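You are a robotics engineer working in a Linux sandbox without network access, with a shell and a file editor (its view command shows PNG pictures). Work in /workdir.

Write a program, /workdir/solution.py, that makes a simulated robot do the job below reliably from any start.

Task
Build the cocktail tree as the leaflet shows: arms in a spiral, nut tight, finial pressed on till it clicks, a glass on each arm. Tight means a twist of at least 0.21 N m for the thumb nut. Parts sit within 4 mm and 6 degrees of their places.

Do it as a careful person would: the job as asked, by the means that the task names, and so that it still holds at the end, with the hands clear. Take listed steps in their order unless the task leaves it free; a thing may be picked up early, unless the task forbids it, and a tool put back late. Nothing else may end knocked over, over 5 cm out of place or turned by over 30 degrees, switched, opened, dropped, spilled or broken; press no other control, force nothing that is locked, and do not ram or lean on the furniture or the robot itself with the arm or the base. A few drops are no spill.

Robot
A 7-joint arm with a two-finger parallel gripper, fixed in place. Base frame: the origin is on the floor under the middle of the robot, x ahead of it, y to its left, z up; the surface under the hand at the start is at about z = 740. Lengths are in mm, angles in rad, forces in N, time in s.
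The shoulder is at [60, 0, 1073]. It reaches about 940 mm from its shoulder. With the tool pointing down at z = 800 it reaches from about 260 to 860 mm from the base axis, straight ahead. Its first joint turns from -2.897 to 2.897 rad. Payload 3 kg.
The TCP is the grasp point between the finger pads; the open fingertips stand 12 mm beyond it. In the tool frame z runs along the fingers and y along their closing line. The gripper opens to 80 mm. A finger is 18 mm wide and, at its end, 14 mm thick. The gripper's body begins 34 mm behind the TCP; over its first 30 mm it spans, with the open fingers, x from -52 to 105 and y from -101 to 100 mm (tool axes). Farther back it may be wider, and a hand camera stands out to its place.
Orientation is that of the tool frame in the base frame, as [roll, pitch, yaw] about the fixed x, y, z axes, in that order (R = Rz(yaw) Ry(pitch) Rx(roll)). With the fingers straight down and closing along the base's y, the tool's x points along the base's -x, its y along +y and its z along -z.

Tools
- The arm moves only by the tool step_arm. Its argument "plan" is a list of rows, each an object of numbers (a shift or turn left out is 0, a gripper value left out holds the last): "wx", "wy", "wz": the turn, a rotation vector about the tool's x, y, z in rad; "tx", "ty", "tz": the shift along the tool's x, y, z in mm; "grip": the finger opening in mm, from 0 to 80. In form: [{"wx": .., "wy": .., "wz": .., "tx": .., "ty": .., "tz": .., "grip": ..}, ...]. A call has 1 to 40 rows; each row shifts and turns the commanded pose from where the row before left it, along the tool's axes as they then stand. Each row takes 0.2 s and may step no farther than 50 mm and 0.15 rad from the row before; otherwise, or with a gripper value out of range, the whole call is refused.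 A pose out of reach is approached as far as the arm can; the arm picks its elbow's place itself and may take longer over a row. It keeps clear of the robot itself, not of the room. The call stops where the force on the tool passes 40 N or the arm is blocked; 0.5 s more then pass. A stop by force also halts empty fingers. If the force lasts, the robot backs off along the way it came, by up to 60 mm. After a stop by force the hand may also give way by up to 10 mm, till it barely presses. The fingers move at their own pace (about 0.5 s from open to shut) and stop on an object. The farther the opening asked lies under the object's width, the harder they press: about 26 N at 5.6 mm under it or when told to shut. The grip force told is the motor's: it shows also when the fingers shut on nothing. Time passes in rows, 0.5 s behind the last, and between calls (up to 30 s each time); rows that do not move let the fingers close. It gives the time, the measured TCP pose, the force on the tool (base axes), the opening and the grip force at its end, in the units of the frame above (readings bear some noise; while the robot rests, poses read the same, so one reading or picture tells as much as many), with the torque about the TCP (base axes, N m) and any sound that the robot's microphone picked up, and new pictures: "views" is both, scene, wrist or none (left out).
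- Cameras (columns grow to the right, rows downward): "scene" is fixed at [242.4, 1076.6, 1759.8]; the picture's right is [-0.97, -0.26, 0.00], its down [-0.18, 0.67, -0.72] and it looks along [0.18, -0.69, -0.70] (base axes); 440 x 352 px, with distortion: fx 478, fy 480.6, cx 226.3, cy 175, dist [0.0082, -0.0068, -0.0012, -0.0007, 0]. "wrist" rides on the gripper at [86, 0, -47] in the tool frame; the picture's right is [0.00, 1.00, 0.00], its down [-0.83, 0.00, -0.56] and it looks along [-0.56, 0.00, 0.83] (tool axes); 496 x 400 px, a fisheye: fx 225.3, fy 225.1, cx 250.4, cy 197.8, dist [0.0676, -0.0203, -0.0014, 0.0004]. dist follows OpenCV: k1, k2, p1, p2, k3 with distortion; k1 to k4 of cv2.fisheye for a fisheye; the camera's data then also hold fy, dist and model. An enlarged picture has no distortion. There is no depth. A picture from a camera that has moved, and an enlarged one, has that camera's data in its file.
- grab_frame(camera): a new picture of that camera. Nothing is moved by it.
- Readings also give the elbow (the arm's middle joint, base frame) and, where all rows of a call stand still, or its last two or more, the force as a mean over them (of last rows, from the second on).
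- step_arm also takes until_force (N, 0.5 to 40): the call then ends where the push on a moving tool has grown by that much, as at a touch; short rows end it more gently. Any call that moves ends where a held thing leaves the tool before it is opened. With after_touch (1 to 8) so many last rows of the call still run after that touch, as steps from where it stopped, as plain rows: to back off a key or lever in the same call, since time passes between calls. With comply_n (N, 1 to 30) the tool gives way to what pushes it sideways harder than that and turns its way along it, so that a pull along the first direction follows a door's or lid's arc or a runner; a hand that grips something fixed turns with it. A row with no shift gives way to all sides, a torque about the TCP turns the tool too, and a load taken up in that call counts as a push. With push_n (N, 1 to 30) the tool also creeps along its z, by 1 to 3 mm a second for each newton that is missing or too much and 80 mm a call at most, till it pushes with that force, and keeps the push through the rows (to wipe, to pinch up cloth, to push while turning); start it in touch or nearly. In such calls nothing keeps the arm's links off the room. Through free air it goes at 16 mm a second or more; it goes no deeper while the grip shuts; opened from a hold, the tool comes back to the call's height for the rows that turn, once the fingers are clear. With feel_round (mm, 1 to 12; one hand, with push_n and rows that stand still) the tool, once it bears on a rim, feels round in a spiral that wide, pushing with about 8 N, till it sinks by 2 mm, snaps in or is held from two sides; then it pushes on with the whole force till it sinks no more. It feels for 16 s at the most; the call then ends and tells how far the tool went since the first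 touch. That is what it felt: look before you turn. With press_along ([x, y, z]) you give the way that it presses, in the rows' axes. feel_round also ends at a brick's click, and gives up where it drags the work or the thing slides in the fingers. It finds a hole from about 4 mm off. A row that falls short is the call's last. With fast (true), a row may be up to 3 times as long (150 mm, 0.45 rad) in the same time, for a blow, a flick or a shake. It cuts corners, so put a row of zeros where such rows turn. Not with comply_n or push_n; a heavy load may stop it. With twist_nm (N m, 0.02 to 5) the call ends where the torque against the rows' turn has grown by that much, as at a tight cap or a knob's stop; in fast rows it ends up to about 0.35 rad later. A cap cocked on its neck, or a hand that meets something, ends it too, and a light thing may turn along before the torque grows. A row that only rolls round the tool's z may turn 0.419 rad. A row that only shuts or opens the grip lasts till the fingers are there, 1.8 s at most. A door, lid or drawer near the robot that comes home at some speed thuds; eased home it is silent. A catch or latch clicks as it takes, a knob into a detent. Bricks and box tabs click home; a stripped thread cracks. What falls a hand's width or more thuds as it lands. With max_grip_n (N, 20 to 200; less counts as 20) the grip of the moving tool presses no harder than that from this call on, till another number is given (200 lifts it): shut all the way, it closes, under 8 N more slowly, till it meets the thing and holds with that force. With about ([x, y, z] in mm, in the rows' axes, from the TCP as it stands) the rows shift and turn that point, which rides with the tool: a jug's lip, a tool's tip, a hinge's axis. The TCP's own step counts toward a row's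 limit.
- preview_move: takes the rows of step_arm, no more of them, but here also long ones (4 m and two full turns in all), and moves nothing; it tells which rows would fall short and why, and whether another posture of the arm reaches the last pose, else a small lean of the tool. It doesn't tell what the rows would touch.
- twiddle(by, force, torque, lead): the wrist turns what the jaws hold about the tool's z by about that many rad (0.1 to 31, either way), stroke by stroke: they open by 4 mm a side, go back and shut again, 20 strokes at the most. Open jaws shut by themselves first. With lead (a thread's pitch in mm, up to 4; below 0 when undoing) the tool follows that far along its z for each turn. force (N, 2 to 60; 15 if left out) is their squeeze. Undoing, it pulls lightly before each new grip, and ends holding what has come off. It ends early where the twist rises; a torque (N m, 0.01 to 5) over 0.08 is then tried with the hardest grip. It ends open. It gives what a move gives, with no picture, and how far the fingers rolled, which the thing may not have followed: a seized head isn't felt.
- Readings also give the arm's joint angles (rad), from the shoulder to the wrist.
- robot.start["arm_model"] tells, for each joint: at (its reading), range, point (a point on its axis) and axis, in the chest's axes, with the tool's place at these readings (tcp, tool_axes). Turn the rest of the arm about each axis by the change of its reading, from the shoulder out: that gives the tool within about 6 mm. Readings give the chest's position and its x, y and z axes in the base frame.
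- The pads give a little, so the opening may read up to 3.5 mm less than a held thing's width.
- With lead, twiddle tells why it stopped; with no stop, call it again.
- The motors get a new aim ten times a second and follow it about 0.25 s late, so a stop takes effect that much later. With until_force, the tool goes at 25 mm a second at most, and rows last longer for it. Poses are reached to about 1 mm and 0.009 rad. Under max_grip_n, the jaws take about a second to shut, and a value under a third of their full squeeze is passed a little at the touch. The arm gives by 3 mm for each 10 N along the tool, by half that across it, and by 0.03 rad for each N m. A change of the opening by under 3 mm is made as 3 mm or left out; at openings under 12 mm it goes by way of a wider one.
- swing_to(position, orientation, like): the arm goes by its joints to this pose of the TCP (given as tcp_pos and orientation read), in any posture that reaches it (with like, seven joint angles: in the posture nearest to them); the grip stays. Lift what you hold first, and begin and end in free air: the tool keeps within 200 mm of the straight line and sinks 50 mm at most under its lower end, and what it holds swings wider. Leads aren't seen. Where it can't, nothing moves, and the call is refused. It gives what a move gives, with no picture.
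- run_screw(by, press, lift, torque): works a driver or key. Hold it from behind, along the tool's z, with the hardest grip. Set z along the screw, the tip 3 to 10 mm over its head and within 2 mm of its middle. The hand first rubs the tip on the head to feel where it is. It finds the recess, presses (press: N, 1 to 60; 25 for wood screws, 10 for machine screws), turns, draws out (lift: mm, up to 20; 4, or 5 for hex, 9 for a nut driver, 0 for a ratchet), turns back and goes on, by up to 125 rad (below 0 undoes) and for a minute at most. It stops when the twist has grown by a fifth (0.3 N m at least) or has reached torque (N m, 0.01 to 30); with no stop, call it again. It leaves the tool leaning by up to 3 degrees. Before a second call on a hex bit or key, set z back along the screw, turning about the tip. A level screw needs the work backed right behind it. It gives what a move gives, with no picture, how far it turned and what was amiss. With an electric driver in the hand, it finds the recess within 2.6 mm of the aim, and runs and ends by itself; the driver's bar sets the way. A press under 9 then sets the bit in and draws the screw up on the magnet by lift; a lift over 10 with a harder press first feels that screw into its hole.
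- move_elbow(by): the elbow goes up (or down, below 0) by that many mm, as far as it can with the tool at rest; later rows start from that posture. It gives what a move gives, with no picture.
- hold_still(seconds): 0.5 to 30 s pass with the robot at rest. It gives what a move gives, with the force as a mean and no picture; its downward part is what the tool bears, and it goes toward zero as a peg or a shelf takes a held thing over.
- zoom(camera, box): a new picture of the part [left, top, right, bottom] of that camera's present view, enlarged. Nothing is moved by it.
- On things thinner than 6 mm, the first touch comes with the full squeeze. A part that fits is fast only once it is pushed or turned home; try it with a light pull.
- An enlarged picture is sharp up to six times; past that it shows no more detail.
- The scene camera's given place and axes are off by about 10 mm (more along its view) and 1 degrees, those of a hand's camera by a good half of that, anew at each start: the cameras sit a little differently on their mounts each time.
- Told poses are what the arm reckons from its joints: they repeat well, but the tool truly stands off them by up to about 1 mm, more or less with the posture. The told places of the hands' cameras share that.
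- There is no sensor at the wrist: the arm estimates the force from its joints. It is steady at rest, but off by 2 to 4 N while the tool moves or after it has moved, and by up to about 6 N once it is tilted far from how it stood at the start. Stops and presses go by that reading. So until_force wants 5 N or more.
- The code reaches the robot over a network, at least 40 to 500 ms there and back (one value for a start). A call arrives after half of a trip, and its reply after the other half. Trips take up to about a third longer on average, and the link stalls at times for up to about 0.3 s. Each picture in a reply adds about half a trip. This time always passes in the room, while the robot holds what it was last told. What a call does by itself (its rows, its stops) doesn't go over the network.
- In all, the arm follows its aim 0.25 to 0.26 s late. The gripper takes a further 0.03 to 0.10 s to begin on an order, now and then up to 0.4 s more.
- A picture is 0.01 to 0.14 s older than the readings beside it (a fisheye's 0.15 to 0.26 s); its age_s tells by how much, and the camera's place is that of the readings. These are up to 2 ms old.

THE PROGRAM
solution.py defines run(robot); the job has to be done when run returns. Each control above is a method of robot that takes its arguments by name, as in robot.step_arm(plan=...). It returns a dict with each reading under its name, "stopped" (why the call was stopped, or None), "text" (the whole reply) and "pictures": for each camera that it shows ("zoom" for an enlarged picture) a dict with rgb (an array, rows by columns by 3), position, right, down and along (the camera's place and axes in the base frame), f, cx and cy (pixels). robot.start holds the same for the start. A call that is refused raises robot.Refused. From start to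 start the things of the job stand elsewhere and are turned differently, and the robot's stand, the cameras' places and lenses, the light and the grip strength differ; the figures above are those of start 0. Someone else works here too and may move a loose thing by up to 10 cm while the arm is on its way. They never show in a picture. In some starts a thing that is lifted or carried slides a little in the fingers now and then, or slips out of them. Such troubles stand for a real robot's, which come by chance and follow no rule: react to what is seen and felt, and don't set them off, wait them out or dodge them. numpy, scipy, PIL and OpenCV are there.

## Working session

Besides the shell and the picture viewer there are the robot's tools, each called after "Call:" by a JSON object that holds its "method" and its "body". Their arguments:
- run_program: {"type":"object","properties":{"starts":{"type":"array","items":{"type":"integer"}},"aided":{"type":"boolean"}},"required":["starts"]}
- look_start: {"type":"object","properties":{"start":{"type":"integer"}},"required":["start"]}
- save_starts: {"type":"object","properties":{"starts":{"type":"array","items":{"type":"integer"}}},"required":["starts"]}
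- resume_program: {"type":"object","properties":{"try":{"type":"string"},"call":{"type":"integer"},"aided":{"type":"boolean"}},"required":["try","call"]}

Start 0 reads:
time_s: 0.0
tcp_pos: [544.9, -65.5, 1051.7]
orientation: [3.141, -0.002, 3.14]
ft_force: [0.0, 0.0, 0.0]
moment: [0.0, 0.0, 0.0]
finger_gap: 80.1
grip_force: 0.0
joint angles: [0.113, -0.155, -0.241, 2.293, -0.044, 1.002, -0.099]
elbow: [92.9, -16.1, 1397.9]
chest position: [0.0, 0.1, 1073.1]
chest axes: [[1.0, 0.0004, 0.0], [-0.0004, 1.0, 0.0], [0.0, 0.0, 1.0]]
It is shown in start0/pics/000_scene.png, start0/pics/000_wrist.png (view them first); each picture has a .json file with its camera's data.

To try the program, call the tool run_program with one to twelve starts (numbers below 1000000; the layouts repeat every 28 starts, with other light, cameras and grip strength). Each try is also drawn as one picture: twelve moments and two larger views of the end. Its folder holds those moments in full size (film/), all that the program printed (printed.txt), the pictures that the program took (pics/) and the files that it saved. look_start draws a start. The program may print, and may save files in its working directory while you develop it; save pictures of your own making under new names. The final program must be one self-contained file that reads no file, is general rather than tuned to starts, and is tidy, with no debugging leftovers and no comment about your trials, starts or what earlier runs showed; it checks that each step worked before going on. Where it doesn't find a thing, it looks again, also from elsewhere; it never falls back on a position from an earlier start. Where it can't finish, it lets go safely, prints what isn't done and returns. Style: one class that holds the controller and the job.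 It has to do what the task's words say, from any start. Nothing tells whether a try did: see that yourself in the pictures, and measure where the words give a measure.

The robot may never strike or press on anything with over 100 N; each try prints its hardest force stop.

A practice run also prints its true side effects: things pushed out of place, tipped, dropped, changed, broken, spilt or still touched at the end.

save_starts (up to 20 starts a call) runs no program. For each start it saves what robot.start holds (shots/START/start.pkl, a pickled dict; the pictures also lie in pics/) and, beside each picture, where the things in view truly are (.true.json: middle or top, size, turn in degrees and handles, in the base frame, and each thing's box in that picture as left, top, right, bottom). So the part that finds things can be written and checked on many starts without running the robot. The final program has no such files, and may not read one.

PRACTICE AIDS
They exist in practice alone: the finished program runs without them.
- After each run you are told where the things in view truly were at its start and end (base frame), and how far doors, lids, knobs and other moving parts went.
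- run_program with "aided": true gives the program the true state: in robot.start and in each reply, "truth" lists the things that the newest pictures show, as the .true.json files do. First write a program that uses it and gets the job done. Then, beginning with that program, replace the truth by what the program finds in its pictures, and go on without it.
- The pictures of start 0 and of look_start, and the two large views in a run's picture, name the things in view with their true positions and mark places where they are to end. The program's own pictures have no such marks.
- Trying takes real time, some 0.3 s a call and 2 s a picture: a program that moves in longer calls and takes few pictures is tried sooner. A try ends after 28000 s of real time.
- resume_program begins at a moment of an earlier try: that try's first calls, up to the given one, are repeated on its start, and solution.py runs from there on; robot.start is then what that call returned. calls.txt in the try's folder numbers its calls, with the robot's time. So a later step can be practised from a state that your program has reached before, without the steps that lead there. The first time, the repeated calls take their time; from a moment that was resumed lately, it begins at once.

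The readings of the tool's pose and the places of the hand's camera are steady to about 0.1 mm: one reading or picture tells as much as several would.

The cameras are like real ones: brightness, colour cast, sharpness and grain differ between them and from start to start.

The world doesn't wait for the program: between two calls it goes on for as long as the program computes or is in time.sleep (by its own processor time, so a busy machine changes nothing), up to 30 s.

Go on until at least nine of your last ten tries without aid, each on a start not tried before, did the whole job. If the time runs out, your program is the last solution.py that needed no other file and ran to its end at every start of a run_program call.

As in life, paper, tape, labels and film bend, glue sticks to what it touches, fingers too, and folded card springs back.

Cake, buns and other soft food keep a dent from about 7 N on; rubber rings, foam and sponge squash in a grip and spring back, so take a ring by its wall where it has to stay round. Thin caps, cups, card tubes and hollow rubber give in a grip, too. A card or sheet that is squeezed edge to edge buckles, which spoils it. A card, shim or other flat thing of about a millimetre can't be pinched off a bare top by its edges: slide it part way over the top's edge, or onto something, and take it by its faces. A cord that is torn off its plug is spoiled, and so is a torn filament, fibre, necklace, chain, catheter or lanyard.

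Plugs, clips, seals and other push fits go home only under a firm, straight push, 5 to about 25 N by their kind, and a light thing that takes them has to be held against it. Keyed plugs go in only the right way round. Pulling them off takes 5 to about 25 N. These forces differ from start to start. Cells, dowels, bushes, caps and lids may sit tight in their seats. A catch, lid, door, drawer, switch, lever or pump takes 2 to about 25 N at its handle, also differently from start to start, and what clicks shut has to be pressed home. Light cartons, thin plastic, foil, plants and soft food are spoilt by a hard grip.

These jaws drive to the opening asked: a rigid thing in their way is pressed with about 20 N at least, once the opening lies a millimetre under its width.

View /workdir/start0/pics/000_scene.png

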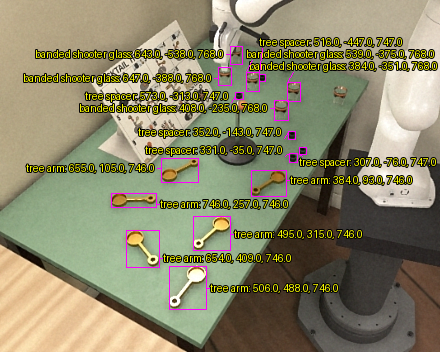

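View /workdir/start0/pics/000_wrist.png

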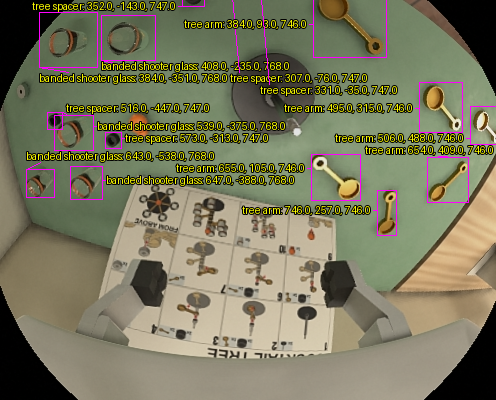

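```bash
cd /workdir; ls -laR . | head -50; cat start0/pics/*.json; nproc; python3 -V
```

```text
.:
total 16
drwxr-xr-x  4 agent agent 4096 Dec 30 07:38 .
drwxr-xr-x 22 root  root  4096 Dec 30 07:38 ..
drwxr-xr-x  2 agent agent 4096 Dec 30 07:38 pics
drwxr-xr-x  3 agent agent 4096 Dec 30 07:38 start0

./pics:
total 8
drwxr-xr-x 2 agent agent 4096 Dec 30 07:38 .
drwxr-xr-x 4 agent agent 4096 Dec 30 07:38 ..

./start0:
total 12
drwxr-xr-x 3 agent agent 4096 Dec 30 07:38 .
drwxr-xr-x 4 agent agent 4096 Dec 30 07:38 ..
drwxr-xr-x 2 agent agent 4096 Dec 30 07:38 pics

./start0/pics:
total 544
drwxr-xr-x 2 agent agent   4096 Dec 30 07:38 .
drwxr-xr-x 3 agent agent   4096 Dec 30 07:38 ..
-rw-r--r-- 1 agent agent    276 Jan  1  1970 000_scene.json
-rw-r--r-- 1 agent agent 268671 Jan  1  1970 000_scene.png
-rw-r--r-- 1 agent agent    271 Jan  1  1970 000_wrist.json
-rw-r--r-- 1 agent agent 268962 Jan  1  1970 000_wrist.png
{"position": [242.4, 1076.6, 1759.8], "right": [-0.9665, -0.2567, 0.0], "down": [-0.1788, 0.673, -0.7177], "along": [0.1843, -0.6937, -0.6963], "f": 478.0, "cx": 226.3, "cy": 175.0, "fy": 480.6, "dist": [0.0082, -0.0068, -0.0012, -0.0007, 0], "model": "radial", "age_s": 0.02}{"position": [458.9, -65.3, 1099.1], "right": [0.0016, 1.0, -0.0001], "down": [0.8286, -0.0013, 0.5598], "along": [0.5598, -0.0009, -0.8286], "f": 225.3, "cx": 250.4, "cy": 197.8, "fy": 225.1, "dist": [0.0676, -0.0203, -0.0014, 0.0004], "model": "fisheye", "age_s": 0.21}2
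Python 3.13.15
```

Call:
{"method": "save_starts", "body": {"starts": [0,1,2,3,4,5,6,7,8,9,10,11,12,13,14,15,16,17,18,19]}}

```text
shots/0: start.pkl, pics/000_scene.true.json, pics/000_wrist.true.json
shots/1: start.pkl, pics/000_scene.true.json, pics/000_wrist.true.json
shots/2: start.pkl, pics/000_scene.true.json, pics/000_wrist.true.json
shots/3: start.pkl, pics/000_scene.true.json, pics/000_wrist.true.json
shots/4: start.pkl, pics/000_scene.true.json, pics/000_wrist.true.json
shots/5: start.pkl, pics/000_scene.true.json, pics/000_wrist.true.json
shots/6: start.pkl, pics/000_scene.true.json, pics/000_wrist.true.json
shots/7: start.pkl, pics/000_scene.true.json, pics/000_wrist.true.json
shots/8: start.pkl, pics/000_scene.true.json, pics/000_wrist.true.json
shots/9: start.pkl, pics/000_scene.true.json, pics/000_wrist.true.json
shots/10: start.pkl, pics/000_scene.true.json, pics/000_wrist.true.json
shots/11: start.pkl, pics/000_scene.true.json, pics/000_wrist.true.json
shots/12: start.pkl, pics/000_scene.true.json, pics/000_wrist.true.json
shots/13: start.pkl, pics/000_scene.true.json, pics/000_wrist.true.json
shots/14: start.pkl, pics/000_scene.true.json, pics/000_wrist.true.json
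shots/15: start.pkl, pics/000_scene.true.json, pics/000_wrist.true.json
shots/16: start.pkl, pics/000_scene.true.json, pics/000_wrist.true.json
shots/17: start.pkl, pics/000_scene.true.json, pics/000_wrist.true.json
shots/18: start.pkl, pics/000_scene.true.json, pics/000_wrist.true.json
shots/19: start.pkl, pics/000_scene.true.json, pics/000_wrist.true.json
```

Call:
{"method": "look_start", "body": {"start": 1}}

```text
time_s: 0.0
tcp_pos: [360.9, 324.5, 1091.8]
orientation: [-3.141, 0.0, 3.142]
ft_force: [0.0, 0.0, 0.0]
moment: [0.0, 0.0, 0.0]
finger_gap: 80.0
grip_force: 0.1
joint angles: [0.82, -0.333, 0.002, 2.374, 0.0, 1.101, 0.822]
elbow: [41.9, -19.0, 1399.1]
chest position: [-0.0, -0.1, 1072.9]
chest axes: [[1.0, 0.0, 0.0], [0.0, 1.0, 0.0], [0.0, 0.0, 1.0]]
pictures: runs/002_start1/pics/000_scene.png, runs/002_start1/pics/000_wrist.png
```

```bash
cd /workdir; cat shots/0/pics/000_scene.true.json; echo; cat shots/0/pics/000_wrist.true.json; echo; python3 -c "
import pickle
s=pickle.load(open('shots/0/start.pkl','rb'))
for k,v in s.items():
    if k=='pictures':
        for c,p in v.items(): print(c,{a:(b if a!='rgb' else b.shape) for a,b in p.items()})
    else: print(k,v)
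"; pip list 2>/dev/null
```

```text
{"time_s": 0.0, "things": [{"name": "tree arm", "centre": [506.0, 488.0, 746.0], "size": [126.0, 47.0, 12.0], "yaw": -107.0, "tilt": 0, "foot_top_z": [740.0, 752.0], "box": [169, 266, 206, 309]}, {"name": "banded shooter glass", "centre": [408.0, -235.0, 768.0], "size": [47.0, 47.0, 56.0], "yaw": 66.0, "tilt": 0, "foot_top_z": [740.0, 796.0], "box": [274, 100, 288, 120]}, {"name": "tree spacer", "centre": [352.0, -143.0, 747.0], "size": [24.0, 23.0, 14.0], "yaw": -42.0, "tilt": 0, "foot_top_z": [740.0, 754.0], "box": [288, 131, 295, 139]}, {"name": "tree arm", "centre": [495.0, 315.0, 746.0], "size": [126.0, 47.0, 12.0], "yaw": -116.0, "tilt": 0, "foot_top_z": [740.0, 752.0], "box": [193, 216, 230, 250]}, {"name": "banded shooter glass", "centre": [647.0, -388.0, 768.0], "size": [47.0, 47.0, 56.0], "yaw": -94.0, "tilt": 0, "foot_top_z": [740.0, 796.0], "box": [218, 67, 231, 85]}, {"name": "tree spacer", "centre": [307.0, -76.0, 747.0], "size": [24.0, 23.0, 14.0], "yaw": 42.0, "tilt": 0, "foot_top_z": [740.0, 754.0], "box": [299, 147, 306, 154]}, {"name": "tree arm", "centre": [384.0, 93.0, 746.0], "size": [126.0, 47.0, 12.0], "yaw": -125.0, "tilt": 0, "foot_top_z": [740.0, 752.0], "box": [251, 170, 286, 196]}, {"name": "banded shooter glass", "centre": [384.0, -351.0, 768.0], "size": [47.0, 47.0, 56.0], "yaw": 40.0, "tilt": 0, "foot_top_z": [740.0, 796.0], "box": [287, 82, 300, 101]}, {"name": "tree spacer", "centre": [331.0, -35.0, 747.0], "size": [24.0, 23.0, 14.0], "yaw": 144.0, "tilt": 0, "foot_top_z": [740.0, 754.0], "box": [289, 153, 297, 162]}, {"name": "tree arm", "centre": [654.0, 409.0, 746.0], "size": [126.0, 47.0, 12.0], "yaw": -37.0, "tilt": 0, "foot_top_z": [740.0, 752.0], "box": [126, 230, 159, 267]}, {"name": "banded shooter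 glass", "centre": [539.0, -375.0, 768.0], "size": [47.0, 47.0, 56.0], "yaw": 145.0, "tilt": 0, "foot_top_z": [740.0, 796.0], "box": [246, 72, 259, 91]}, {"name": "tree spacer", "centre": [516.0, -447.0, 747.0], "size": [24.0, 23.0, 14.0], "yaw": 134.0, "tilt": 0, "foot_top_z": [740.0, 754.0], "box": [259, 74, 265, 81]}, {"name": "tree arm", "centre": [746.0, 257.0, 746.0], "size": [126.0, 47.0, 12.0], "yaw": 17.0, "tilt": 0, "foot_top_z": [740.0, 752.0], "box": [111, 193, 156, 207]}, {"name": "banded shooter glass", "centre": [643.0, -538.0, 768.0], "size": [47.0, 47.0, 56.0], "yaw": -81.0, "tilt": 0, "foot_top_z": [740.0, 796.0], "box": [230, 46, 242, 64]}, {"name": "tree spacer", "centre": [573.0, -313.0, 747.0], "size": [24.0, 23.0, 14.0], "yaw": 126.0, "tilt": 0, "foot_top_z": [740.0, 754.0], "box": [235, 92, 243, 99]}, {"name": "tree arm", "centre": [655.0, 105.0, 746.0], "size": [126.0, 47.0, 12.0], "yaw": 52.0, "tilt": 0, "foot_top_z": [740.0, 752.0], "box": [161, 158, 198, 182]}]}
{"time_s": 0.0, "things": [{"name": "tree arm", "centre": [506.0, 488.0, 746.0], "size": [126.0, 47.0, 12.0], "yaw": -107.0, "tilt": 0, "foot_top_z": [740.0, 752.0], "box": [470, 106, 500, 144]}, {"name": "banded shooter glass", "centre": [408.0, -235.0, 768.0], "size": [47.0, 47.0, 56.0], "yaw": 66.0, "tilt": 0, "foot_top_z": [740.0, 796.0], "box": [101, 15, 155, 60]}, {"name": "tree spacer", "centre": [352.0, -143.0, 747.0], "size": [24.0, 23.0, 14.0], "yaw": -42.0, "tilt": 0, "foot_top_z": [740.0, 754.0], "box": [182, -14, 204, 6]}, {"name": "tree arm", "centre": [495.0, 315.0, 746.0], "size": [126.0, 47.0, 12.0], "yaw": -116.0, "tilt": 0, "foot_top_z": [740.0, 752.0], "box": [419, 82, 462, 132]}, {"name": "banded shooter glass", "centre": [647.0, -388.0, 768.0], "size": [47.0, 47.0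, 56.0], "yaw": -94.0, "tilt": 0, "foot_top_z": [740.0, 796.0], "box": [70, 166, 102, 199]}, {"name": "tree spacer", "centre": [307.0, -76.0, 747.0], "size": [24.0, 23.0, 14.0], "yaw": 42.0, "tilt": 0, "foot_top_z": [740.0, 754.0], "box": [230, -43, 249, -25]}, {"name": "tree arm", "centre": [384.0, 93.0, 746.0], "size": [126.0, 47.0, 12.0], "yaw": -125.0, "tilt": 0, "foot_top_z": [740.0, 752.0], "box": [313, -12, 386, 57]}, {"name": "banded shooter glass", "centre": [384.0, -351.0, 768.0], "size": [47.0, 47.0, 56.0], "yaw": 40.0, "tilt": 0, "foot_top_z": [740.0, 796.0], "box": [39, 12, 97, 67]}, {"name": "tree spacer", "centre": [331.0, -35.0, 747.0], "size": [24.0, 23.0, 14.0], "yaw": 144.0, "tilt": 0, "foot_top_z": [740.0, 754.0], "box": [260, -28, 279, -11]}, {"name": "tree arm", "centre": [654.0, 409.0, 746.0], "size": [126.0, 47.0, 12.0], "yaw": -37.0, "tilt": 0, "foot_top_z": [740.0, 752.0], "box": [427, 157, 468, 202]}, {"name": "banded shooter glass", "centre": [539.0, -375.0, 768.0], "size": [47.0, 47.0, 56.0], "yaw": 145.0, "tilt": 0, "foot_top_z": [740.0, 796.0], "box": [54, 115, 93, 150]}, {"name": "tree spacer", "centre": [516.0, -447.0, 747.0], "size": [24.0, 23.0, 14.0], "yaw": 134.0, "tilt": 0, "foot_top_z": [740.0, 754.0], "box": [47, 112, 62, 129]}, {"name": "tree arm", "centre": [746.0, 257.0, 746.0], "size": [126.0, 47.0, 12.0], "yaw": 17.0, "tilt": 0, "foot_top_z": [740.0, 752.0], "box": [377, 190, 396, 235]}, {"name": "banded shooter glass", "centre": [643.0, -538.0, 768.0], "size": [47.0, 47.0, 56.0], "yaw": -81.0, "tilt": 0, "foot_top_z": [740.0, 796.0], "box": [26, 169, 54, 197]}, {"name": "tree spacer", "centre": [573.0, -313.0, 747.0], "size": [24.0, 23.0, 14.0], "yaw": 126.0, "tilt": 0, "foot_top_z": [740.0, 754.0], "box": [105, 132, 121, 148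]}, {"name": "tree arm", "centre": [655.0, 105.0, 746.0], "size": [126.0, 47.0, 12.0], "yaw": 52.0, "tilt": 0, "foot_top_z": [740.0, 752.0], "box": [311, 154, 360, 200]}]}
stopped None
text time_s: 0.0
tcp_pos: [544.9, -65.5, 1051.7]
orientation: [3.141, -0.002, 3.14]
ft_force: [0.0, 0.0, 0.0]
moment: [0.0, 0.0, 0.0]
finger_gap: 80.1
grip_force: 0.0
joint angles: [0.113, -0.155, -0.241, 2.293, -0.044, 1.002, -0.099]
elbow: [92.9, -16.1, 1397.9]
chest position: [0.0, 0.1, 1073.1]
chest axes: [[1.0, 0.0004, 0.0], [-0.0004, 1.0, 0.0], [0.0, 0.0, 1.0]]
time_s 0.0
tcp_pos [544.9, -65.5, 1051.7]
orientation [3.141, -0.002, 3.14]
ft_force [0.0, 0.0, 0.0]
moment [0.0, 0.0, 0.0]
finger_gap 80.1
grip_force 0.0
joint angles [0.113, -0.155, -0.241, 2.293, -0.044, 1.002, -0.099]
elbow [92.9, -16.1, 1397.9]
chest position [0.0, 0.1, 1073.1]
chest axes [[1.0, 0.0004, 0.0], [-0.0004, 1.0, 0.0], [0.0, 0.0, 1.0]]
scene {'position': array([ 242.4, 1076.6, 1759.8]), 'right': array([-0.9665, -0.2567,  0.    ]), 'down': array([-0.1788,  0.673 , -0.7177]), 'along': array([ 0.1843, -0.6937, -0.6963]), 'f': 478.0, 'cx': 226.3, 'cy': 175.0, 'fy': 480.6, 'dist': array([ 0.0082, -0.0068, -0.0012, -0.0007,  0.    ]), 'model': 'radial', 'age_s': 0.02, 'rgb': (352, 440, 3)}
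wrist {'position': array([ 458.9,  -65.3, 1099.1]), 'right': array([ 1.6e-03,  1.0e+00, -1.0e-04]), 'down': array([ 0.8286, -0.0013,  0.5598]), 'along': array([ 0.5598, -0.0009, -0.8286]), 'f': 225.3, 'cx': 250.4, 'cy': 197.8, 'fy': 225.1, 'dist': array([ 0.0676, -0.0203, -0.0014,  0.0004]), 'model': 'fisheye', 'age_s': 0.21, 'rgb': (400, 496, 3)}
arm_model {'at': [0.11362, -0.15464, -0.24155, 2.29371, -0.04346, 1.00095, -0.10018], 'range': [[-2.86234, 2.86234], [-1.72788, 1.72788], [-2.86234, 2.86234], [0.10472, 3.03687], [-2.86234, 2.86234], [-0.57596, 3.12414], [-3.64774, 2.07694]], 'point': [[60.0, 0.0, 0.0], [60.0, 0.0, 0.0], [11.6, -5.5, 312.2], [92.5, -16.2, 324.6], [457.7, -57.0, 186.0], [457.7, -57.0, 186.0], [545.0, -65.8, 78.8]], 'axis': [[0.0, 0.0, 1.0], [-0.1133, 0.9936, 0.0], [-0.1531, -0.0175, 0.9881], [0.1248, 0.9915, 0.0369], [0.8364, -0.0851, -0.5414], [0.1015, 0.9948, 0.0003], [-0.0023, 0.0005, -1.0]], 'slides': [False, False, False, False, False, False, False], 'tcp': [544.8, -65.8, -21.2], 'tool_axes': [[-1.0, 0.0014, 0.0023], [0.0014, 1.0, 0.0005], [-0.0023, 0.0005, -1.0]]}
```

View /workdir/runs/002_start1/pics/000_scene.png

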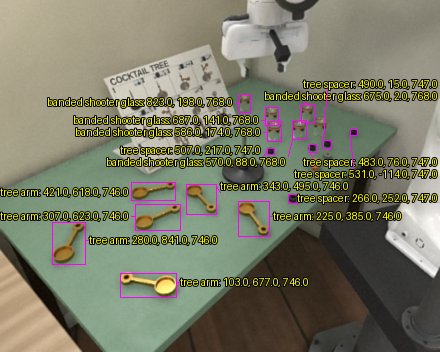

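View /workdir/runs/002_start1/pics/000_wrist.png

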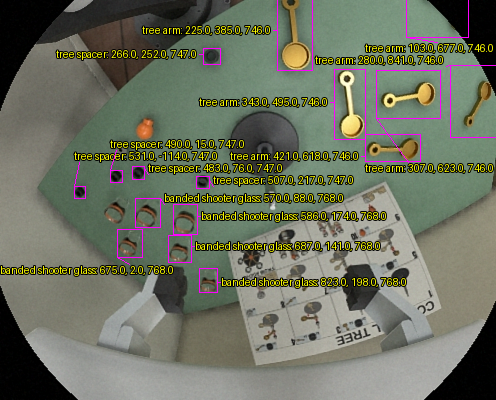

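```bash
cd /workdir; mkdir -p v; cat > mont.py <<'E'
import sys, pickle, numpy as np, cv2
ims=[]
for s in range(20):
    d=pickle.load(open(f'shots/{s}/start.pkl','rb'))
    a=d['pictures']['scene']['rgb']; b=d['pictures']['wrist']['rgb']
    print(s,d['tcp_pos'],d['orientation'],d['joint angles'],d['pictures']['scene']['position'],a.shape,b.shape, d['pictures']['wrist']['f'], d['pictures']['wrist'].get('model'))
    im=np.zeros((400,940,3),np.uint8); im[:a.shape[0],:a.shape[1]]=a; im[:b.shape[0],444:444+b.shape[1]]=b
    cv2.putText(im,str(s),(5,390),0,1,(255,255,0),2)
    ims.append(im)
for k in range(0,20,6):
    g=ims[k:k+6]
    while len(g)<6: g.append(np.zeros_like(ims[0]))
    cv2.imwrite(f'v/m{k}.png',np.vstack([np.hstack(g[i:i+2]) for i in range(0,6,2)])[:,:,::-1])
E
python3 mont.py
cat > solution.py <<'E'
import numpy as np
def run(robot):
    for cam,box in [("wrist",[90,170,350,370]),("wrist",[100,180,180,260]),("wrist",[100,250,180,330]),("wrist",[220,40,330,150]),("scene",[90,10,240,170])]:
        r=robot.zoom(camera=cam,box=box)
        print(r['text'], {k:(v if k!='rgb' else v.shape) for k,v in r['pictures']['zoom'].items()})
E
```

```text
0 [544.9, -65.5, 1051.7] [3.141, -0.002, 3.14] [0.113, -0.155, -0.241, 2.293, -0.044, 1.002, -0.099] [ 242.4 1076.6 1759.8] (352, 440, 3) (400, 496, 3) 225.3 fisheye
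1 [360.9, 324.5, 1091.8] [-3.141, 0.0, 3.142] [0.82, -0.333, 0.002, 2.374, 0.0, 1.101, 0.822] [-441.8  664.2 1422.8] (352, 440, 3) (400, 496, 3) 225.3 fisheye
2 [396.4, 395.1, 1010.8] [-3.141, 0.0, -3.141] [0.855, -0.014, 0.01, 2.251, 0.0, 0.906, 0.864] [ -56.9 -265.1 1602. ] (352, 440, 3) (400, 496, 3) 225.3 fisheye
3 [450.5, -224.0, 1029.3] [-3.141, 0.0, -3.141] [0.421, -0.389, -0.906, 2.436, -0.367, 0.986, -0.237] [ 698.7  546.6 1514.9] (352, 440, 3) (400, 496, 3) 225.3 fisheye
4 [77.9, 368.7, 1018.9] [3.141, 0.0, -3.14] [1.29, -0.501, 0.234, 2.702, 0.14, 0.934, 1.41] [ 205.6   90.3 1883.6] (352, 440, 3) (400, 496, 3) 225.3 fisheye
5 [354.9, 160.0, 1041.8] [3.142, 0.0, -3.141] [0.487, -0.648, 0.01, 2.756, 0.007, 1.031, 0.49] [-364.   609.2 1621.6] (352, 440, 3) (400, 496, 3) 225.3 fisheye
6 [461.2, 150.7, 1034.6] [-3.14, 0.0, -3.138] [0.337, -0.314, 0.021, 2.51, 0.007, 0.946, 0.351] [ 271.9  348.7 1881.1] (352, 440, 3) (400, 496, 3) 225.3 fisheye
7 [431.1, -143.6, 989.9] [-3.141, 0.0, -3.14] [0.01, -0.365, -0.387, 2.656, -0.183, 0.833, -0.23] [ 234.4  810.5 1443.4] (352, 440, 3) (400, 496, 3) 225.3 fisheye
8 [82.0, 413.2, 1095.9] [3.141, 0.0, -3.14] [1.232, -0.443, 0.258, 2.445, 0.122, 1.129, 1.414] [ 279.5 -286.6 1649.5] (352, 440, 3) (400, 496, 3) 225.3 fisheye
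9 [369.9, 313.9, 1033.0] [3.142, 0.0, -3.14] [0.782, -0.272, 0.009, 2.473, 0.002, 0.941, 0.789] [ 432.1  974.5 1411.7] (352, 440, 3) (400, 496, 3) 225.3 fisheye
10 [38.2, 537.5, 1094.0] [3.141, 0.0, 3.142] [1.466, -0.047, 0.143, 2.063, 0.007, 1.124, 1.606] [ 124.9 -213.4 1674.6] (352, 440, 3) (400, 496, 3) 225.3 fisheye
11 [399.2, 391.9, 1045.2] [-3.14, 0.0, 3.141] [0.845, -0.058, 0.012, 2.208, 0.0, 0.993, 0.857] [ 263.8 -203.  1717. ] (352, 440, 3) (400, 496, 3) 225.3 fisheye
12 [310.2, -372.6, 1082.4] [3.14, -0.004, 3.14] [0.028, -0.513, -0.906, 2.349, -0.435, 1.166, -0.627] [ 751.   511.6 1460.5] (352, 440, 3) (400, 496, 3) 225.3 fisheye
13 [541.0, -64.3, 1060.2] [-3.142, -0.002, -3.141] [0.059, -0.175, -0.187, 2.295, -0.038, 1.021, -0.103] [ 340.6  712.1 1739.8] (352, 440, 3) (400, 496, 3) 225.3 fisheye
14 [423.4, 268.3, 1045.6] [-3.142, 0.0, -3.141] [0.606, -0.257, 0.028, 2.423, 0.009, 0.976, 0.628] [   5.  -348.4 1718.2] (352, 440, 3) (400, 496, 3) 225.3 fisheye
15 [181.6, 507.3, 1056.5] [3.142, 0.0, 3.142] [1.332, -0.061, 0.003, 2.18, 0.0, 1.023, 1.335] [-380.1  941.5 1084.3] (352, 440, 3) (400, 496, 3) 225.3 fisheye
16 [387.1, 214.1, 1062.9] [3.141, 0.0, -3.141] [0.579, -0.473, 0.0, 2.571, 0.0, 1.042, 0.581] [-347.7  903.5 1386.9] (352, 440, 3) (400, 496, 3) 225.3 fisheye
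17 [193.4, 423.0, 1010.5] [3.142, 0.0, 3.142] [1.255, -0.232, 0.01, 2.498, 0.003, 0.878, 1.264] [-388.2  812.8 1164.1] (352, 440, 3) (400, 496, 3) 225.3 fisheye
18 [489.3, -19.9, 1031.3] [3.142, 0.0, -3.14] [-0.023, -0.307, -0.024, 2.512, -0.009, 0.937, -0.04] [ -38.7 -315.5 1642.8] (352, 440, 3) (400, 496, 3) 225.3 fisheye
19 [475.9, 13.7, 1031.8] [3.141, 0.002, 3.14] [0.033, -0.351, 0.0, 2.552, 0.0, 0.939, 0.035] [ 299.9  854.5 1586.3] (352, 440, 3) (400, 496, 3) 225.3 fisheye
```

Call:
{"method": "run_program", "body": {"starts": [0]}}

```text
start 0: the program ran to its end; ended at 4 s after 5 calls; force stops 0; side effects: none; picture: runs/003_start0/film.png
truly, at the start (base frame, mm): tree arm middle [506.0, 488.0, 746.0], turned -107.0 degrees; banded shooter glass middle [408.0, -235.0, 768.0], turned 66.0 degrees; tree spacer middle [352.0, -143.0, 747.0], turned -42.0 degrees; tree arm middle [495.0, 315.0, 746.0], turned -116.0 degrees; banded shooter glass middle [647.0, -388.0, 768.0], turned -94.0 degrees; tree spacer middle [307.0, -76.0, 747.0], turned 42.0 degrees; tree arm middle [384.0, 93.0, 746.0], turned -125.0 degrees; banded shooter glass middle [384.0, -351.0, 768.0], turned 40.0 degrees; tree spacer middle [331.0, -35.0, 747.0], turned 144.0 degrees; tree arm middle [654.0, 409.0, 746.0], turned -37.0 degrees; banded shooter glass middle [539.0, -375.0, 768.0], turned 145.0 degrees; tree spacer middle [516.0, -447.0, 747.0], turned 134.0 degrees; tree arm middle [746.0, 257.0, 746.0], turned 17.0 degrees; banded shooter glass middle [643.0, -538.0, 768.0], turned -81.0 degrees; tree spacer middle [573.0, -313.0, 747.0], turned 126.0 degrees; tree arm middle [655.0, 105.0, 746.0], turned 52.0 degrees
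truly, at the end (base frame, mm): tree arm middle [506.0, 488.0, 746.0], turned -107.0 degrees; banded shooter glass middle [408.0, -235.0, 768.0], turned 66.0 degrees; tree spacer middle [352.0, -143.0, 747.0], turned -42.0 degrees; tree arm middle [495.0, 315.0, 746.0], turned -116.0 degrees; banded shooter glass middle [647.0, -388.0, 768.0], turned -94.0 degrees; tree spacer middle [307.0, -76.0, 747.0], turned 42.0 degrees; tree arm middle [384.0, 93.0, 746.0], turned -125.0 degrees; banded shooter glass middle [384.0, -351.0, 768.0], turned 40.0 degrees; tree spacer middle [331.0, -35.0, 747.0], turned 144.0 degrees; tree arm middle [654.0, 409.0, 746.0], turned -37.0 degrees; banded shooter glass middle [539.0, -375.0, 768.0], turned 145.0 degrees; tree spacer middle [516.0, -447.0, 747.0], turned 134.0 degrees; tree arm middle [746.0, 257.0, 746.0], turned 17.0 degrees; banded shooter glass middle [643.0, -538.0, 768.0], turned -81.0 degrees; tree spacer middle [573.0, -313.0, 747.0], turned 126.0 degrees; tree arm middle [655.0, 105.0, 746.0], turned 52.0 degrees
1.35 times; it has an f, cx and cy of its own {'position': array([ 459. ,  -65.6, 1099.1]), 'right': array([2.3e-03, 1.0e+00, 1.0e-04]), 'down': array([ 0.8284, -0.0021,  0.5601]), 'along': array([ 0.5601, -0.0012, -0.8285]), 'f': 304.5, 'cx': 322.0, 'cy': 96.8, 'age_s': 0.213, 'rgb': (496, 496, 3)}
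4.78 times; it has an f, cx and cy of its own {'position': array([ 458.9,  -65.5, 1099.1]), 'right': array([ 2.e-03,  1.e+00, -1.e-04]), 'down': array([ 0.8286, -0.0016,  0.5598]), 'along': array([ 0.5598, -0.0011, -0.8286]), 'f': 1076.0, 'cx': 841.4, 'cy': 122.3, 'age_s': 0.227, 'rgb': (496, 496, 3)}
4.08 times; it has an f, cx and cy of its own {'position': array([ 458.9,  -65.5, 1099.1]), 'right': array([0.0016, 1.    , 0.    ]), 'down': array([ 0.8286, -0.0013,  0.5599]), 'along': array([ 0.5599, -0.0009, -0.8286]), 'f': 918.5, 'cx': 794.8, 'cy': -212.9, 'age_s': 0.22, 'rgb': (496, 496, 3)}
3.47 times; it has an f, cx and cy of its own {'position': array([ 458.9,  -65.5, 1099.1]), 'right': array([0.0016, 1.    , 0.    ]), 'down': array([ 0.8286, -0.0013,  0.5598]), 'along': array([ 0.5598, -0.0009, -0.8286]), 'f': 782.4, 'cx': 141.8, 'cy': 664.5, 'age_s': 0.217, 'rgb': (496, 496, 3)}
2.21 times; it has an f, cx and cy of its own {'position': array([ 242.4, 1076.6, 1759.8]), 'right': array([-0.9665, -0.2567,  0.    ]), 'down': array([-0.1788,  0.673 , -0.7177]), 'along': array([ 0.1843, -0.6937, -0.6963]), 'f': 1055.6, 'cx': 355.0, 'cy': 361.5, 'age_s': 0.024, 'rgb': (351, 440, 3)}
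```

View /workdir/v/m0.png

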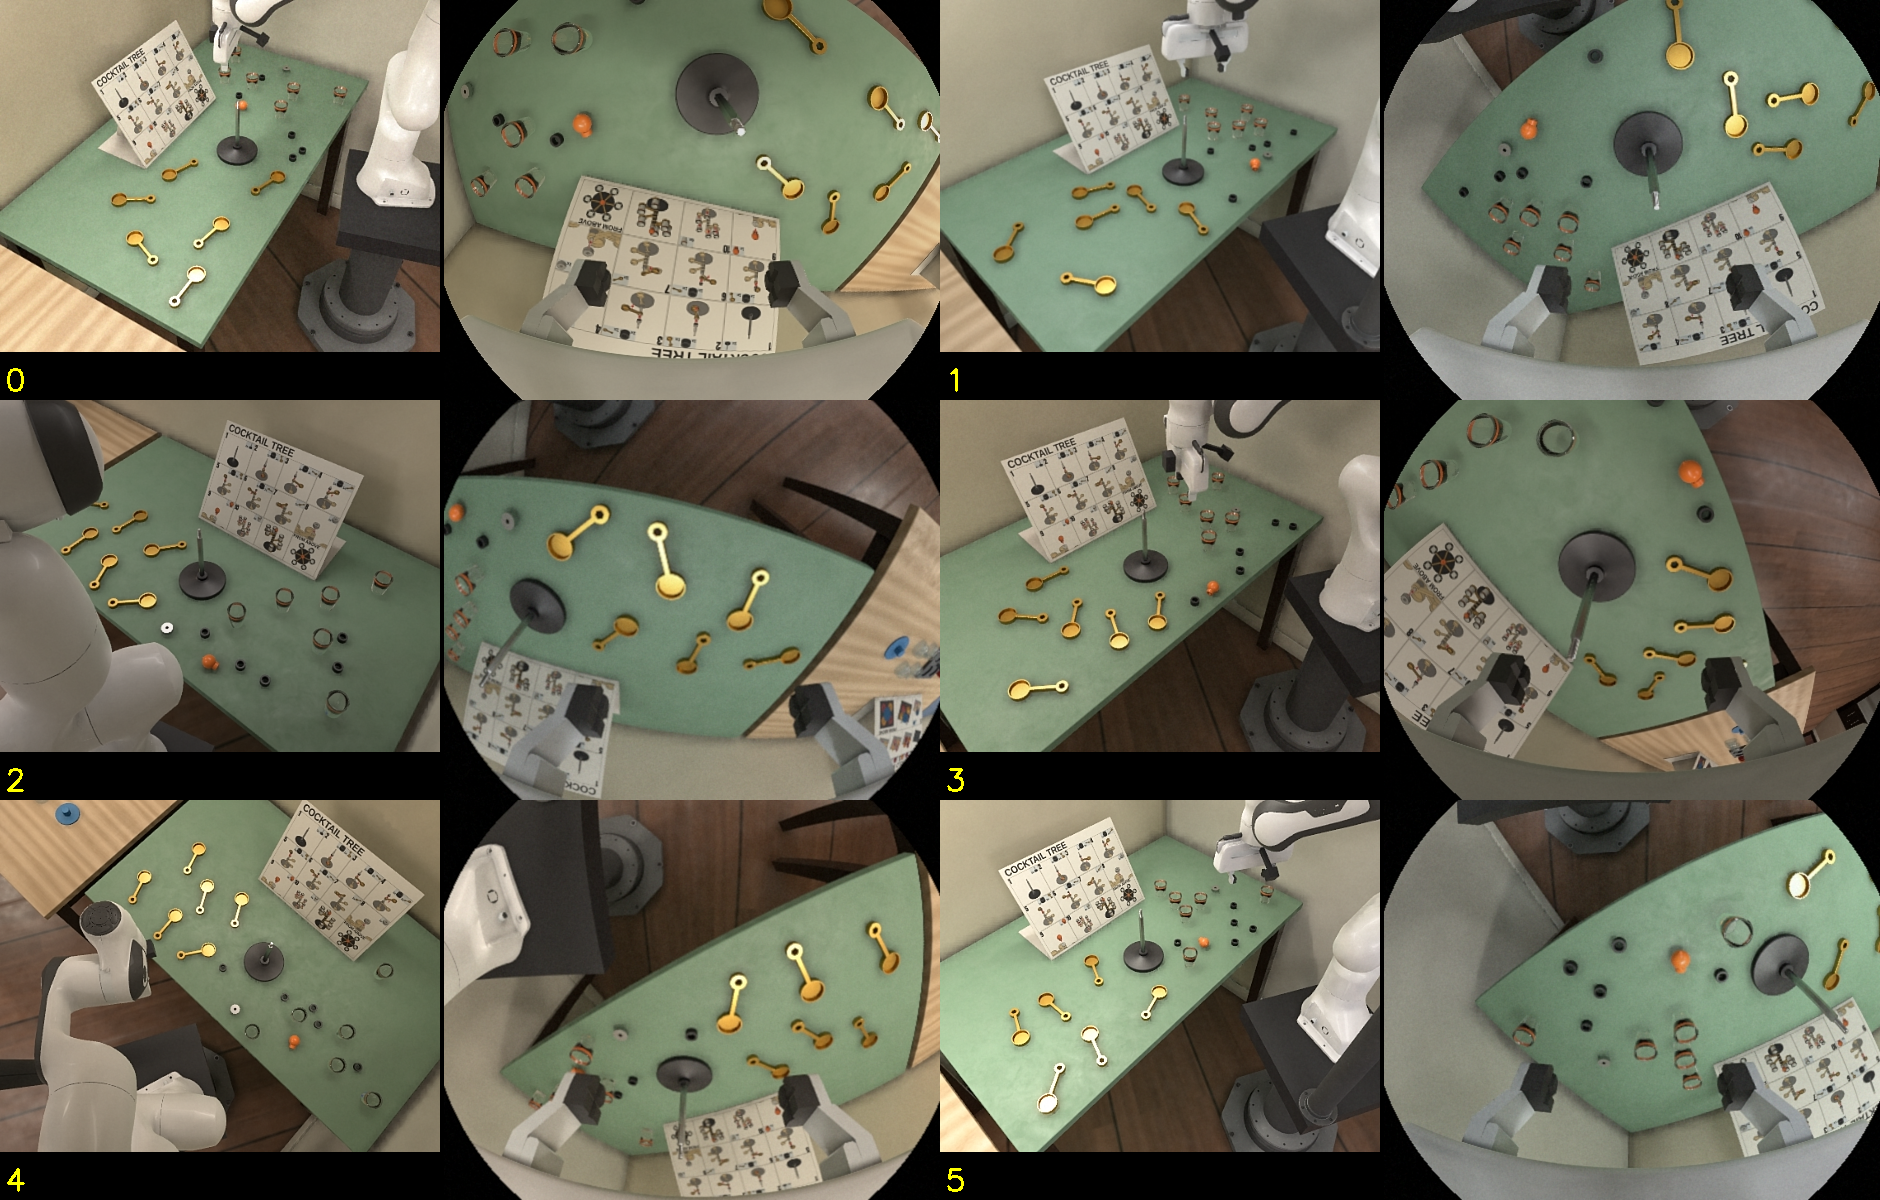

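```bash
cd /workdir; ls -R runs/003_start0; cat runs/003_start0/calls.txt
```

```text
runs/003_start0:
calls.txt
film
film.png
pics
printed.txt
solution.py

runs/003_start0/film:
00_0s.png
01_0s.png
02_0s.png
03_0s.png
04_0s.png
05_0s.png
06_4s.png
07_4s.png
08_4s.png
09_4s.png
10_4s.png
11_4s.png

runs/003_start0/pics:
000_scene.json
000_scene.png
000_wrist.json
000_wrist.png
001_zoom.json
001_zoom.png
002_zoom.json
002_zoom.png
003_zoom.json
003_zoom.png
004_zoom.json
004_zoom.png
005_zoom.json
005_zoom.png
1 0.3 s zoom
2 1.1 s zoom
3 1.8 s zoom
4 2.5 s zoom
5 3.3 s zoom
```

View /workdir/runs/003_start0/film.png

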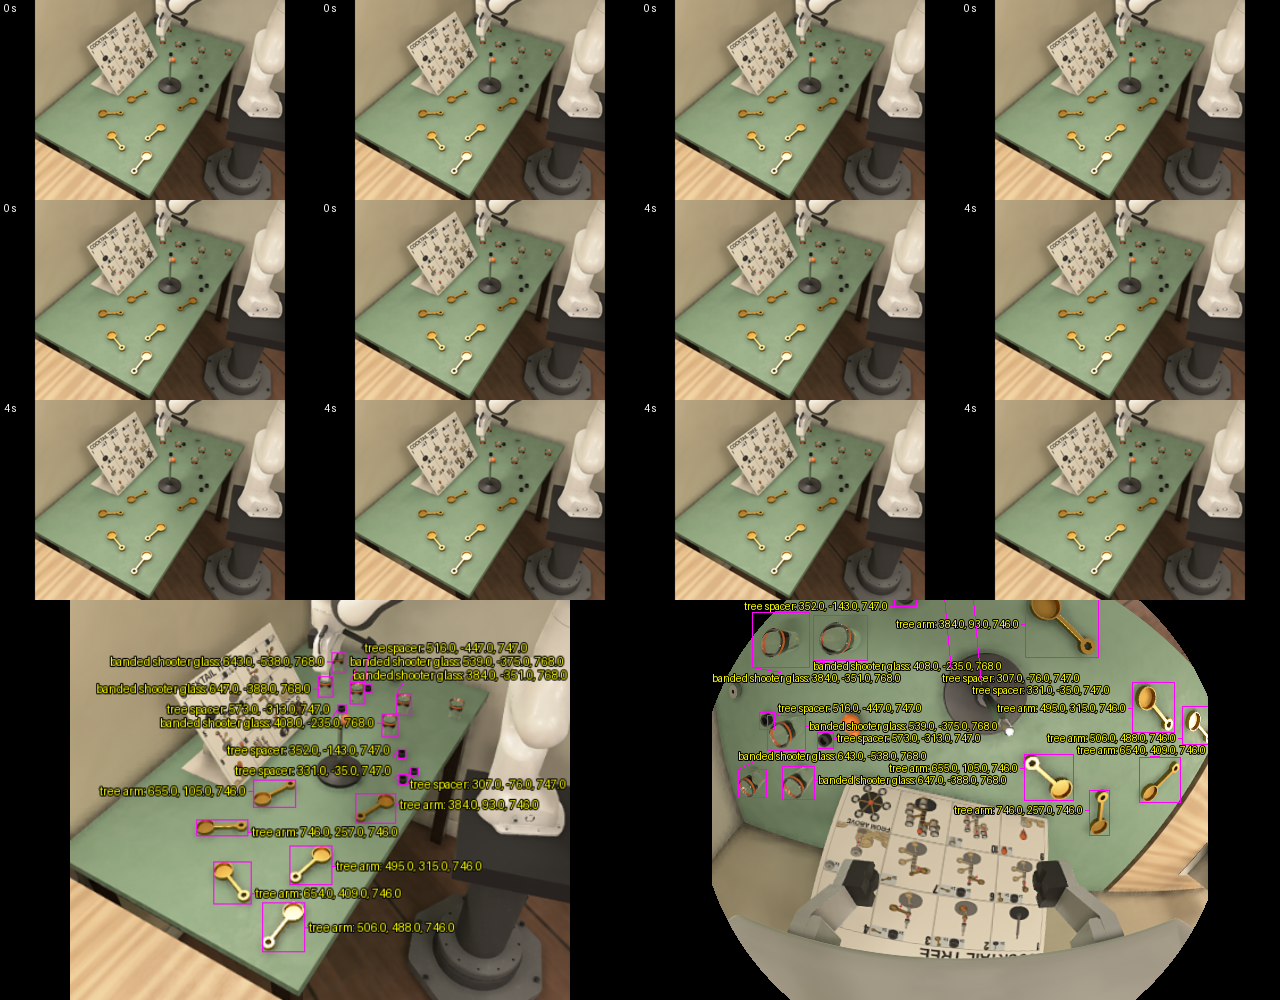

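View /workdir/v/m6.png

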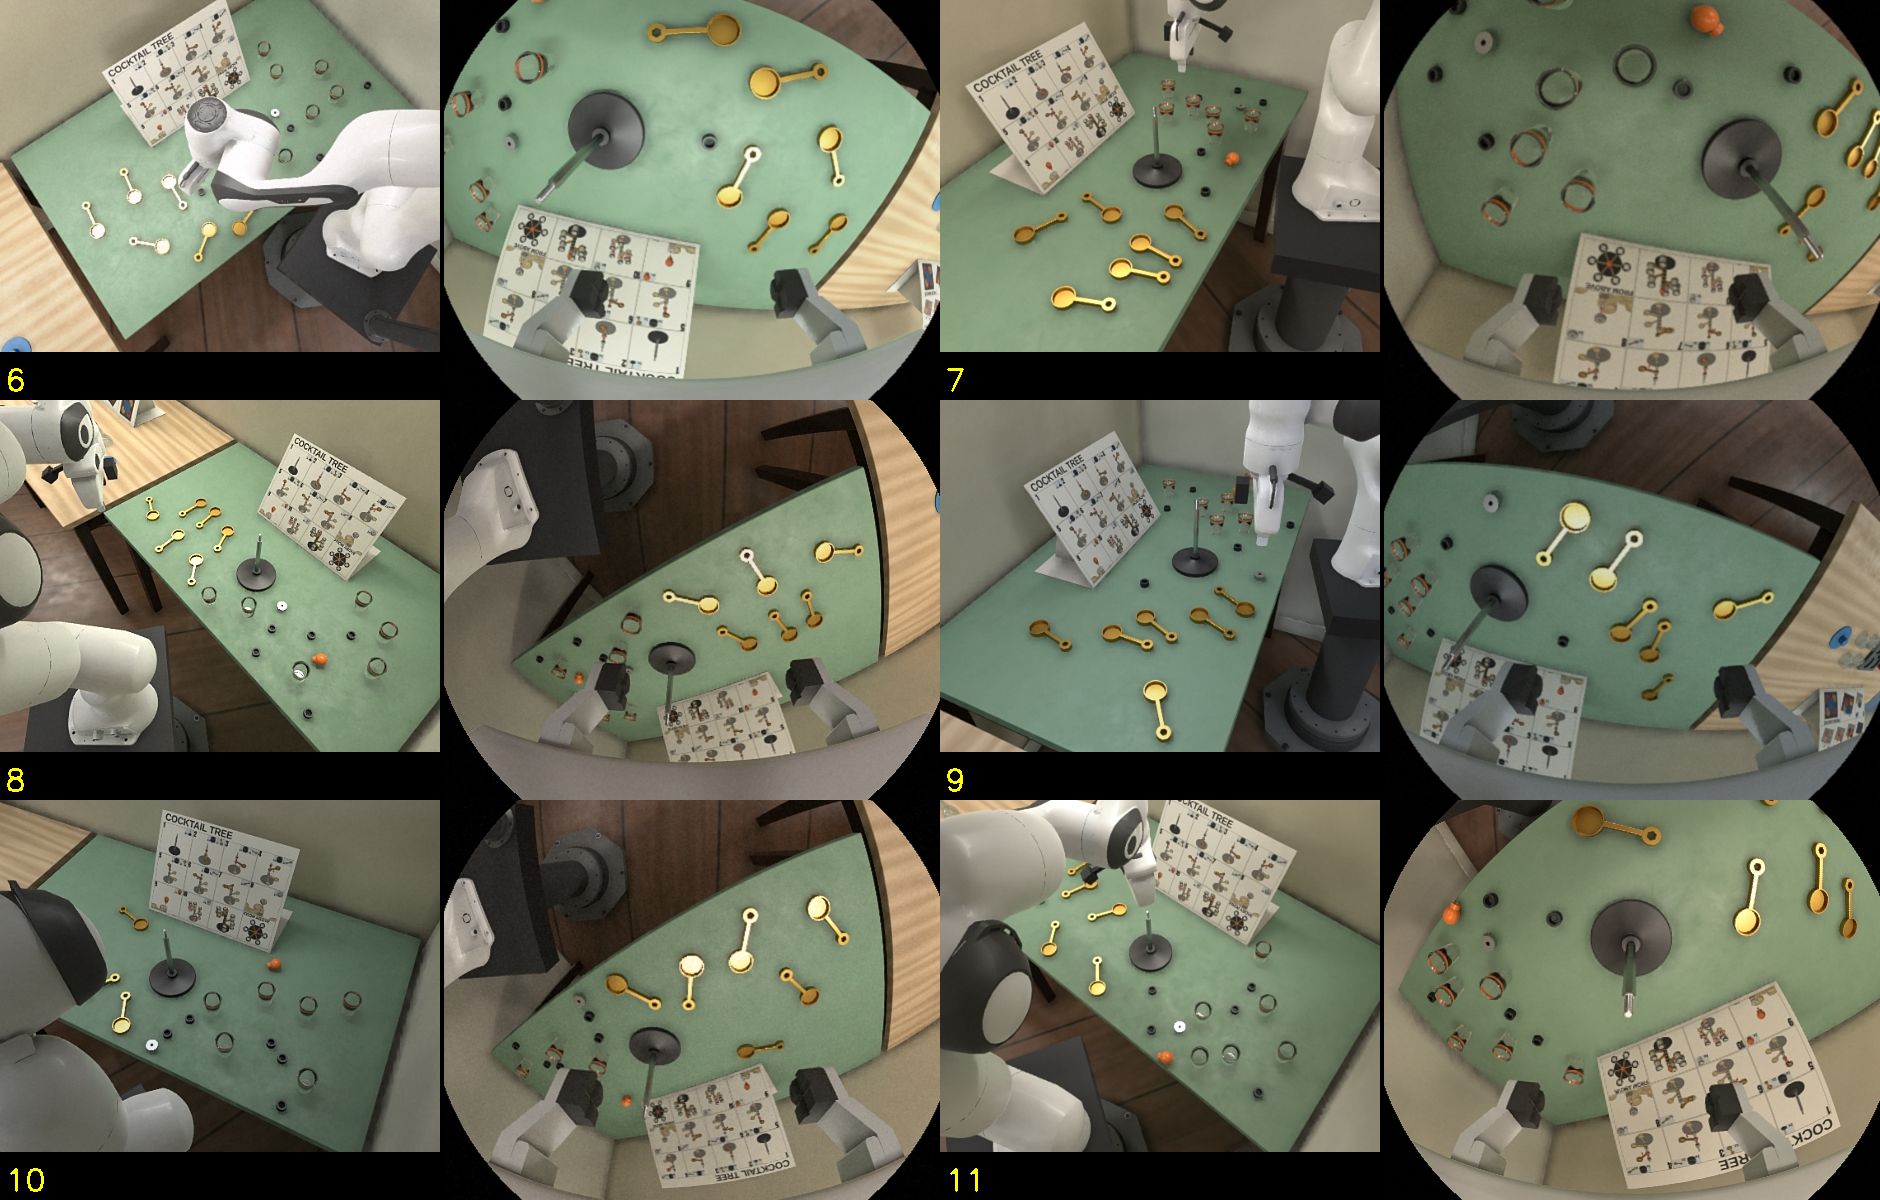

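```bash
cd /workdir; mkdir -p dev; cat > dev/base.py <<'E'
import numpy as np, cv2
from scipy.spatial.transform import Rotation as Rot
def Rof(r): return Rot.from_euler('xyz', r['orientation']).as_matrix()
def down(yaw, tilt=0.0):
    # yaw: direction in which the camera looks (tool -x)
    return Rot.from_euler('z', yaw).as_matrix() @ Rot.from_euler('y', -tilt).as_matrix() @ np.diag([-1.,1,-1])
class C:
    def __init__(s, robot):
        s.robot=robot; s.r=robot.start; s.p=np.array(s.r['tcp_pos']); s.R=Rof(s.r)
    def rows(s,p,R,step=45,ang=0.14):
        p=np.array(p,float)
        w=Rot.from_matrix(s.R.T@R).as_rotvec()
        n=int(max(1,np.ceil(np.linalg.norm(p-s.p)/step),np.ceil(np.linalg.norm(w)/ang)))
        rows=[];Rc=s.R.copy();d=(p-s.p)/n
        for i in range(n):
            t=Rc.T@d
            rows.append(dict(tx=t[0],ty=t[1],tz=t[2],wx=w[0]/n,wy=w[1]/n,wz=w[2]/n))
            Rc=Rc@Rot.from_rotvec(w/n).as_matrix()
        return rows
    def go(s,p,R=None,step=45,grip=None,**kw):
        R=s.R if R is None else R
        rows=s.rows(p,R,step)
        if grip is not None: rows[0]['grip']=grip
        while rows:
            s.r=s.robot.step_arm(plan=rows[:40],**kw); rows=rows[40:]
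            if s.r['stopped']: break
        print('go',np.round(p,1),'->',s.r['tcp_pos'],s.r['orientation'],s.r['stopped'],s.r['ft_force'],s.r['finger_gap'],s.r['joint angles'])
        s.p=np.array(s.r['tcp_pos']); s.R=Rof(s.r)
        return s.r
E
cat dev/base.py > solution.py; cat >> solution.py <<'E'
def run(robot):
    c=C(robot)
    c.go([640,-110,1060],down(-0.15,0.2))
    print(c.r['text'])
    robot.grab_frame(camera='wrist')
    c.go([700,-130,1060],down(-0.15,0.15))
    r=robot.grab_frame(camera='wrist')
    for y in (40,120,200):
        for x in (110,200,290):
            robot.zoom(camera='wrist',box=[x,y,x+100,y+90])
E
```

```text
(no output)
```

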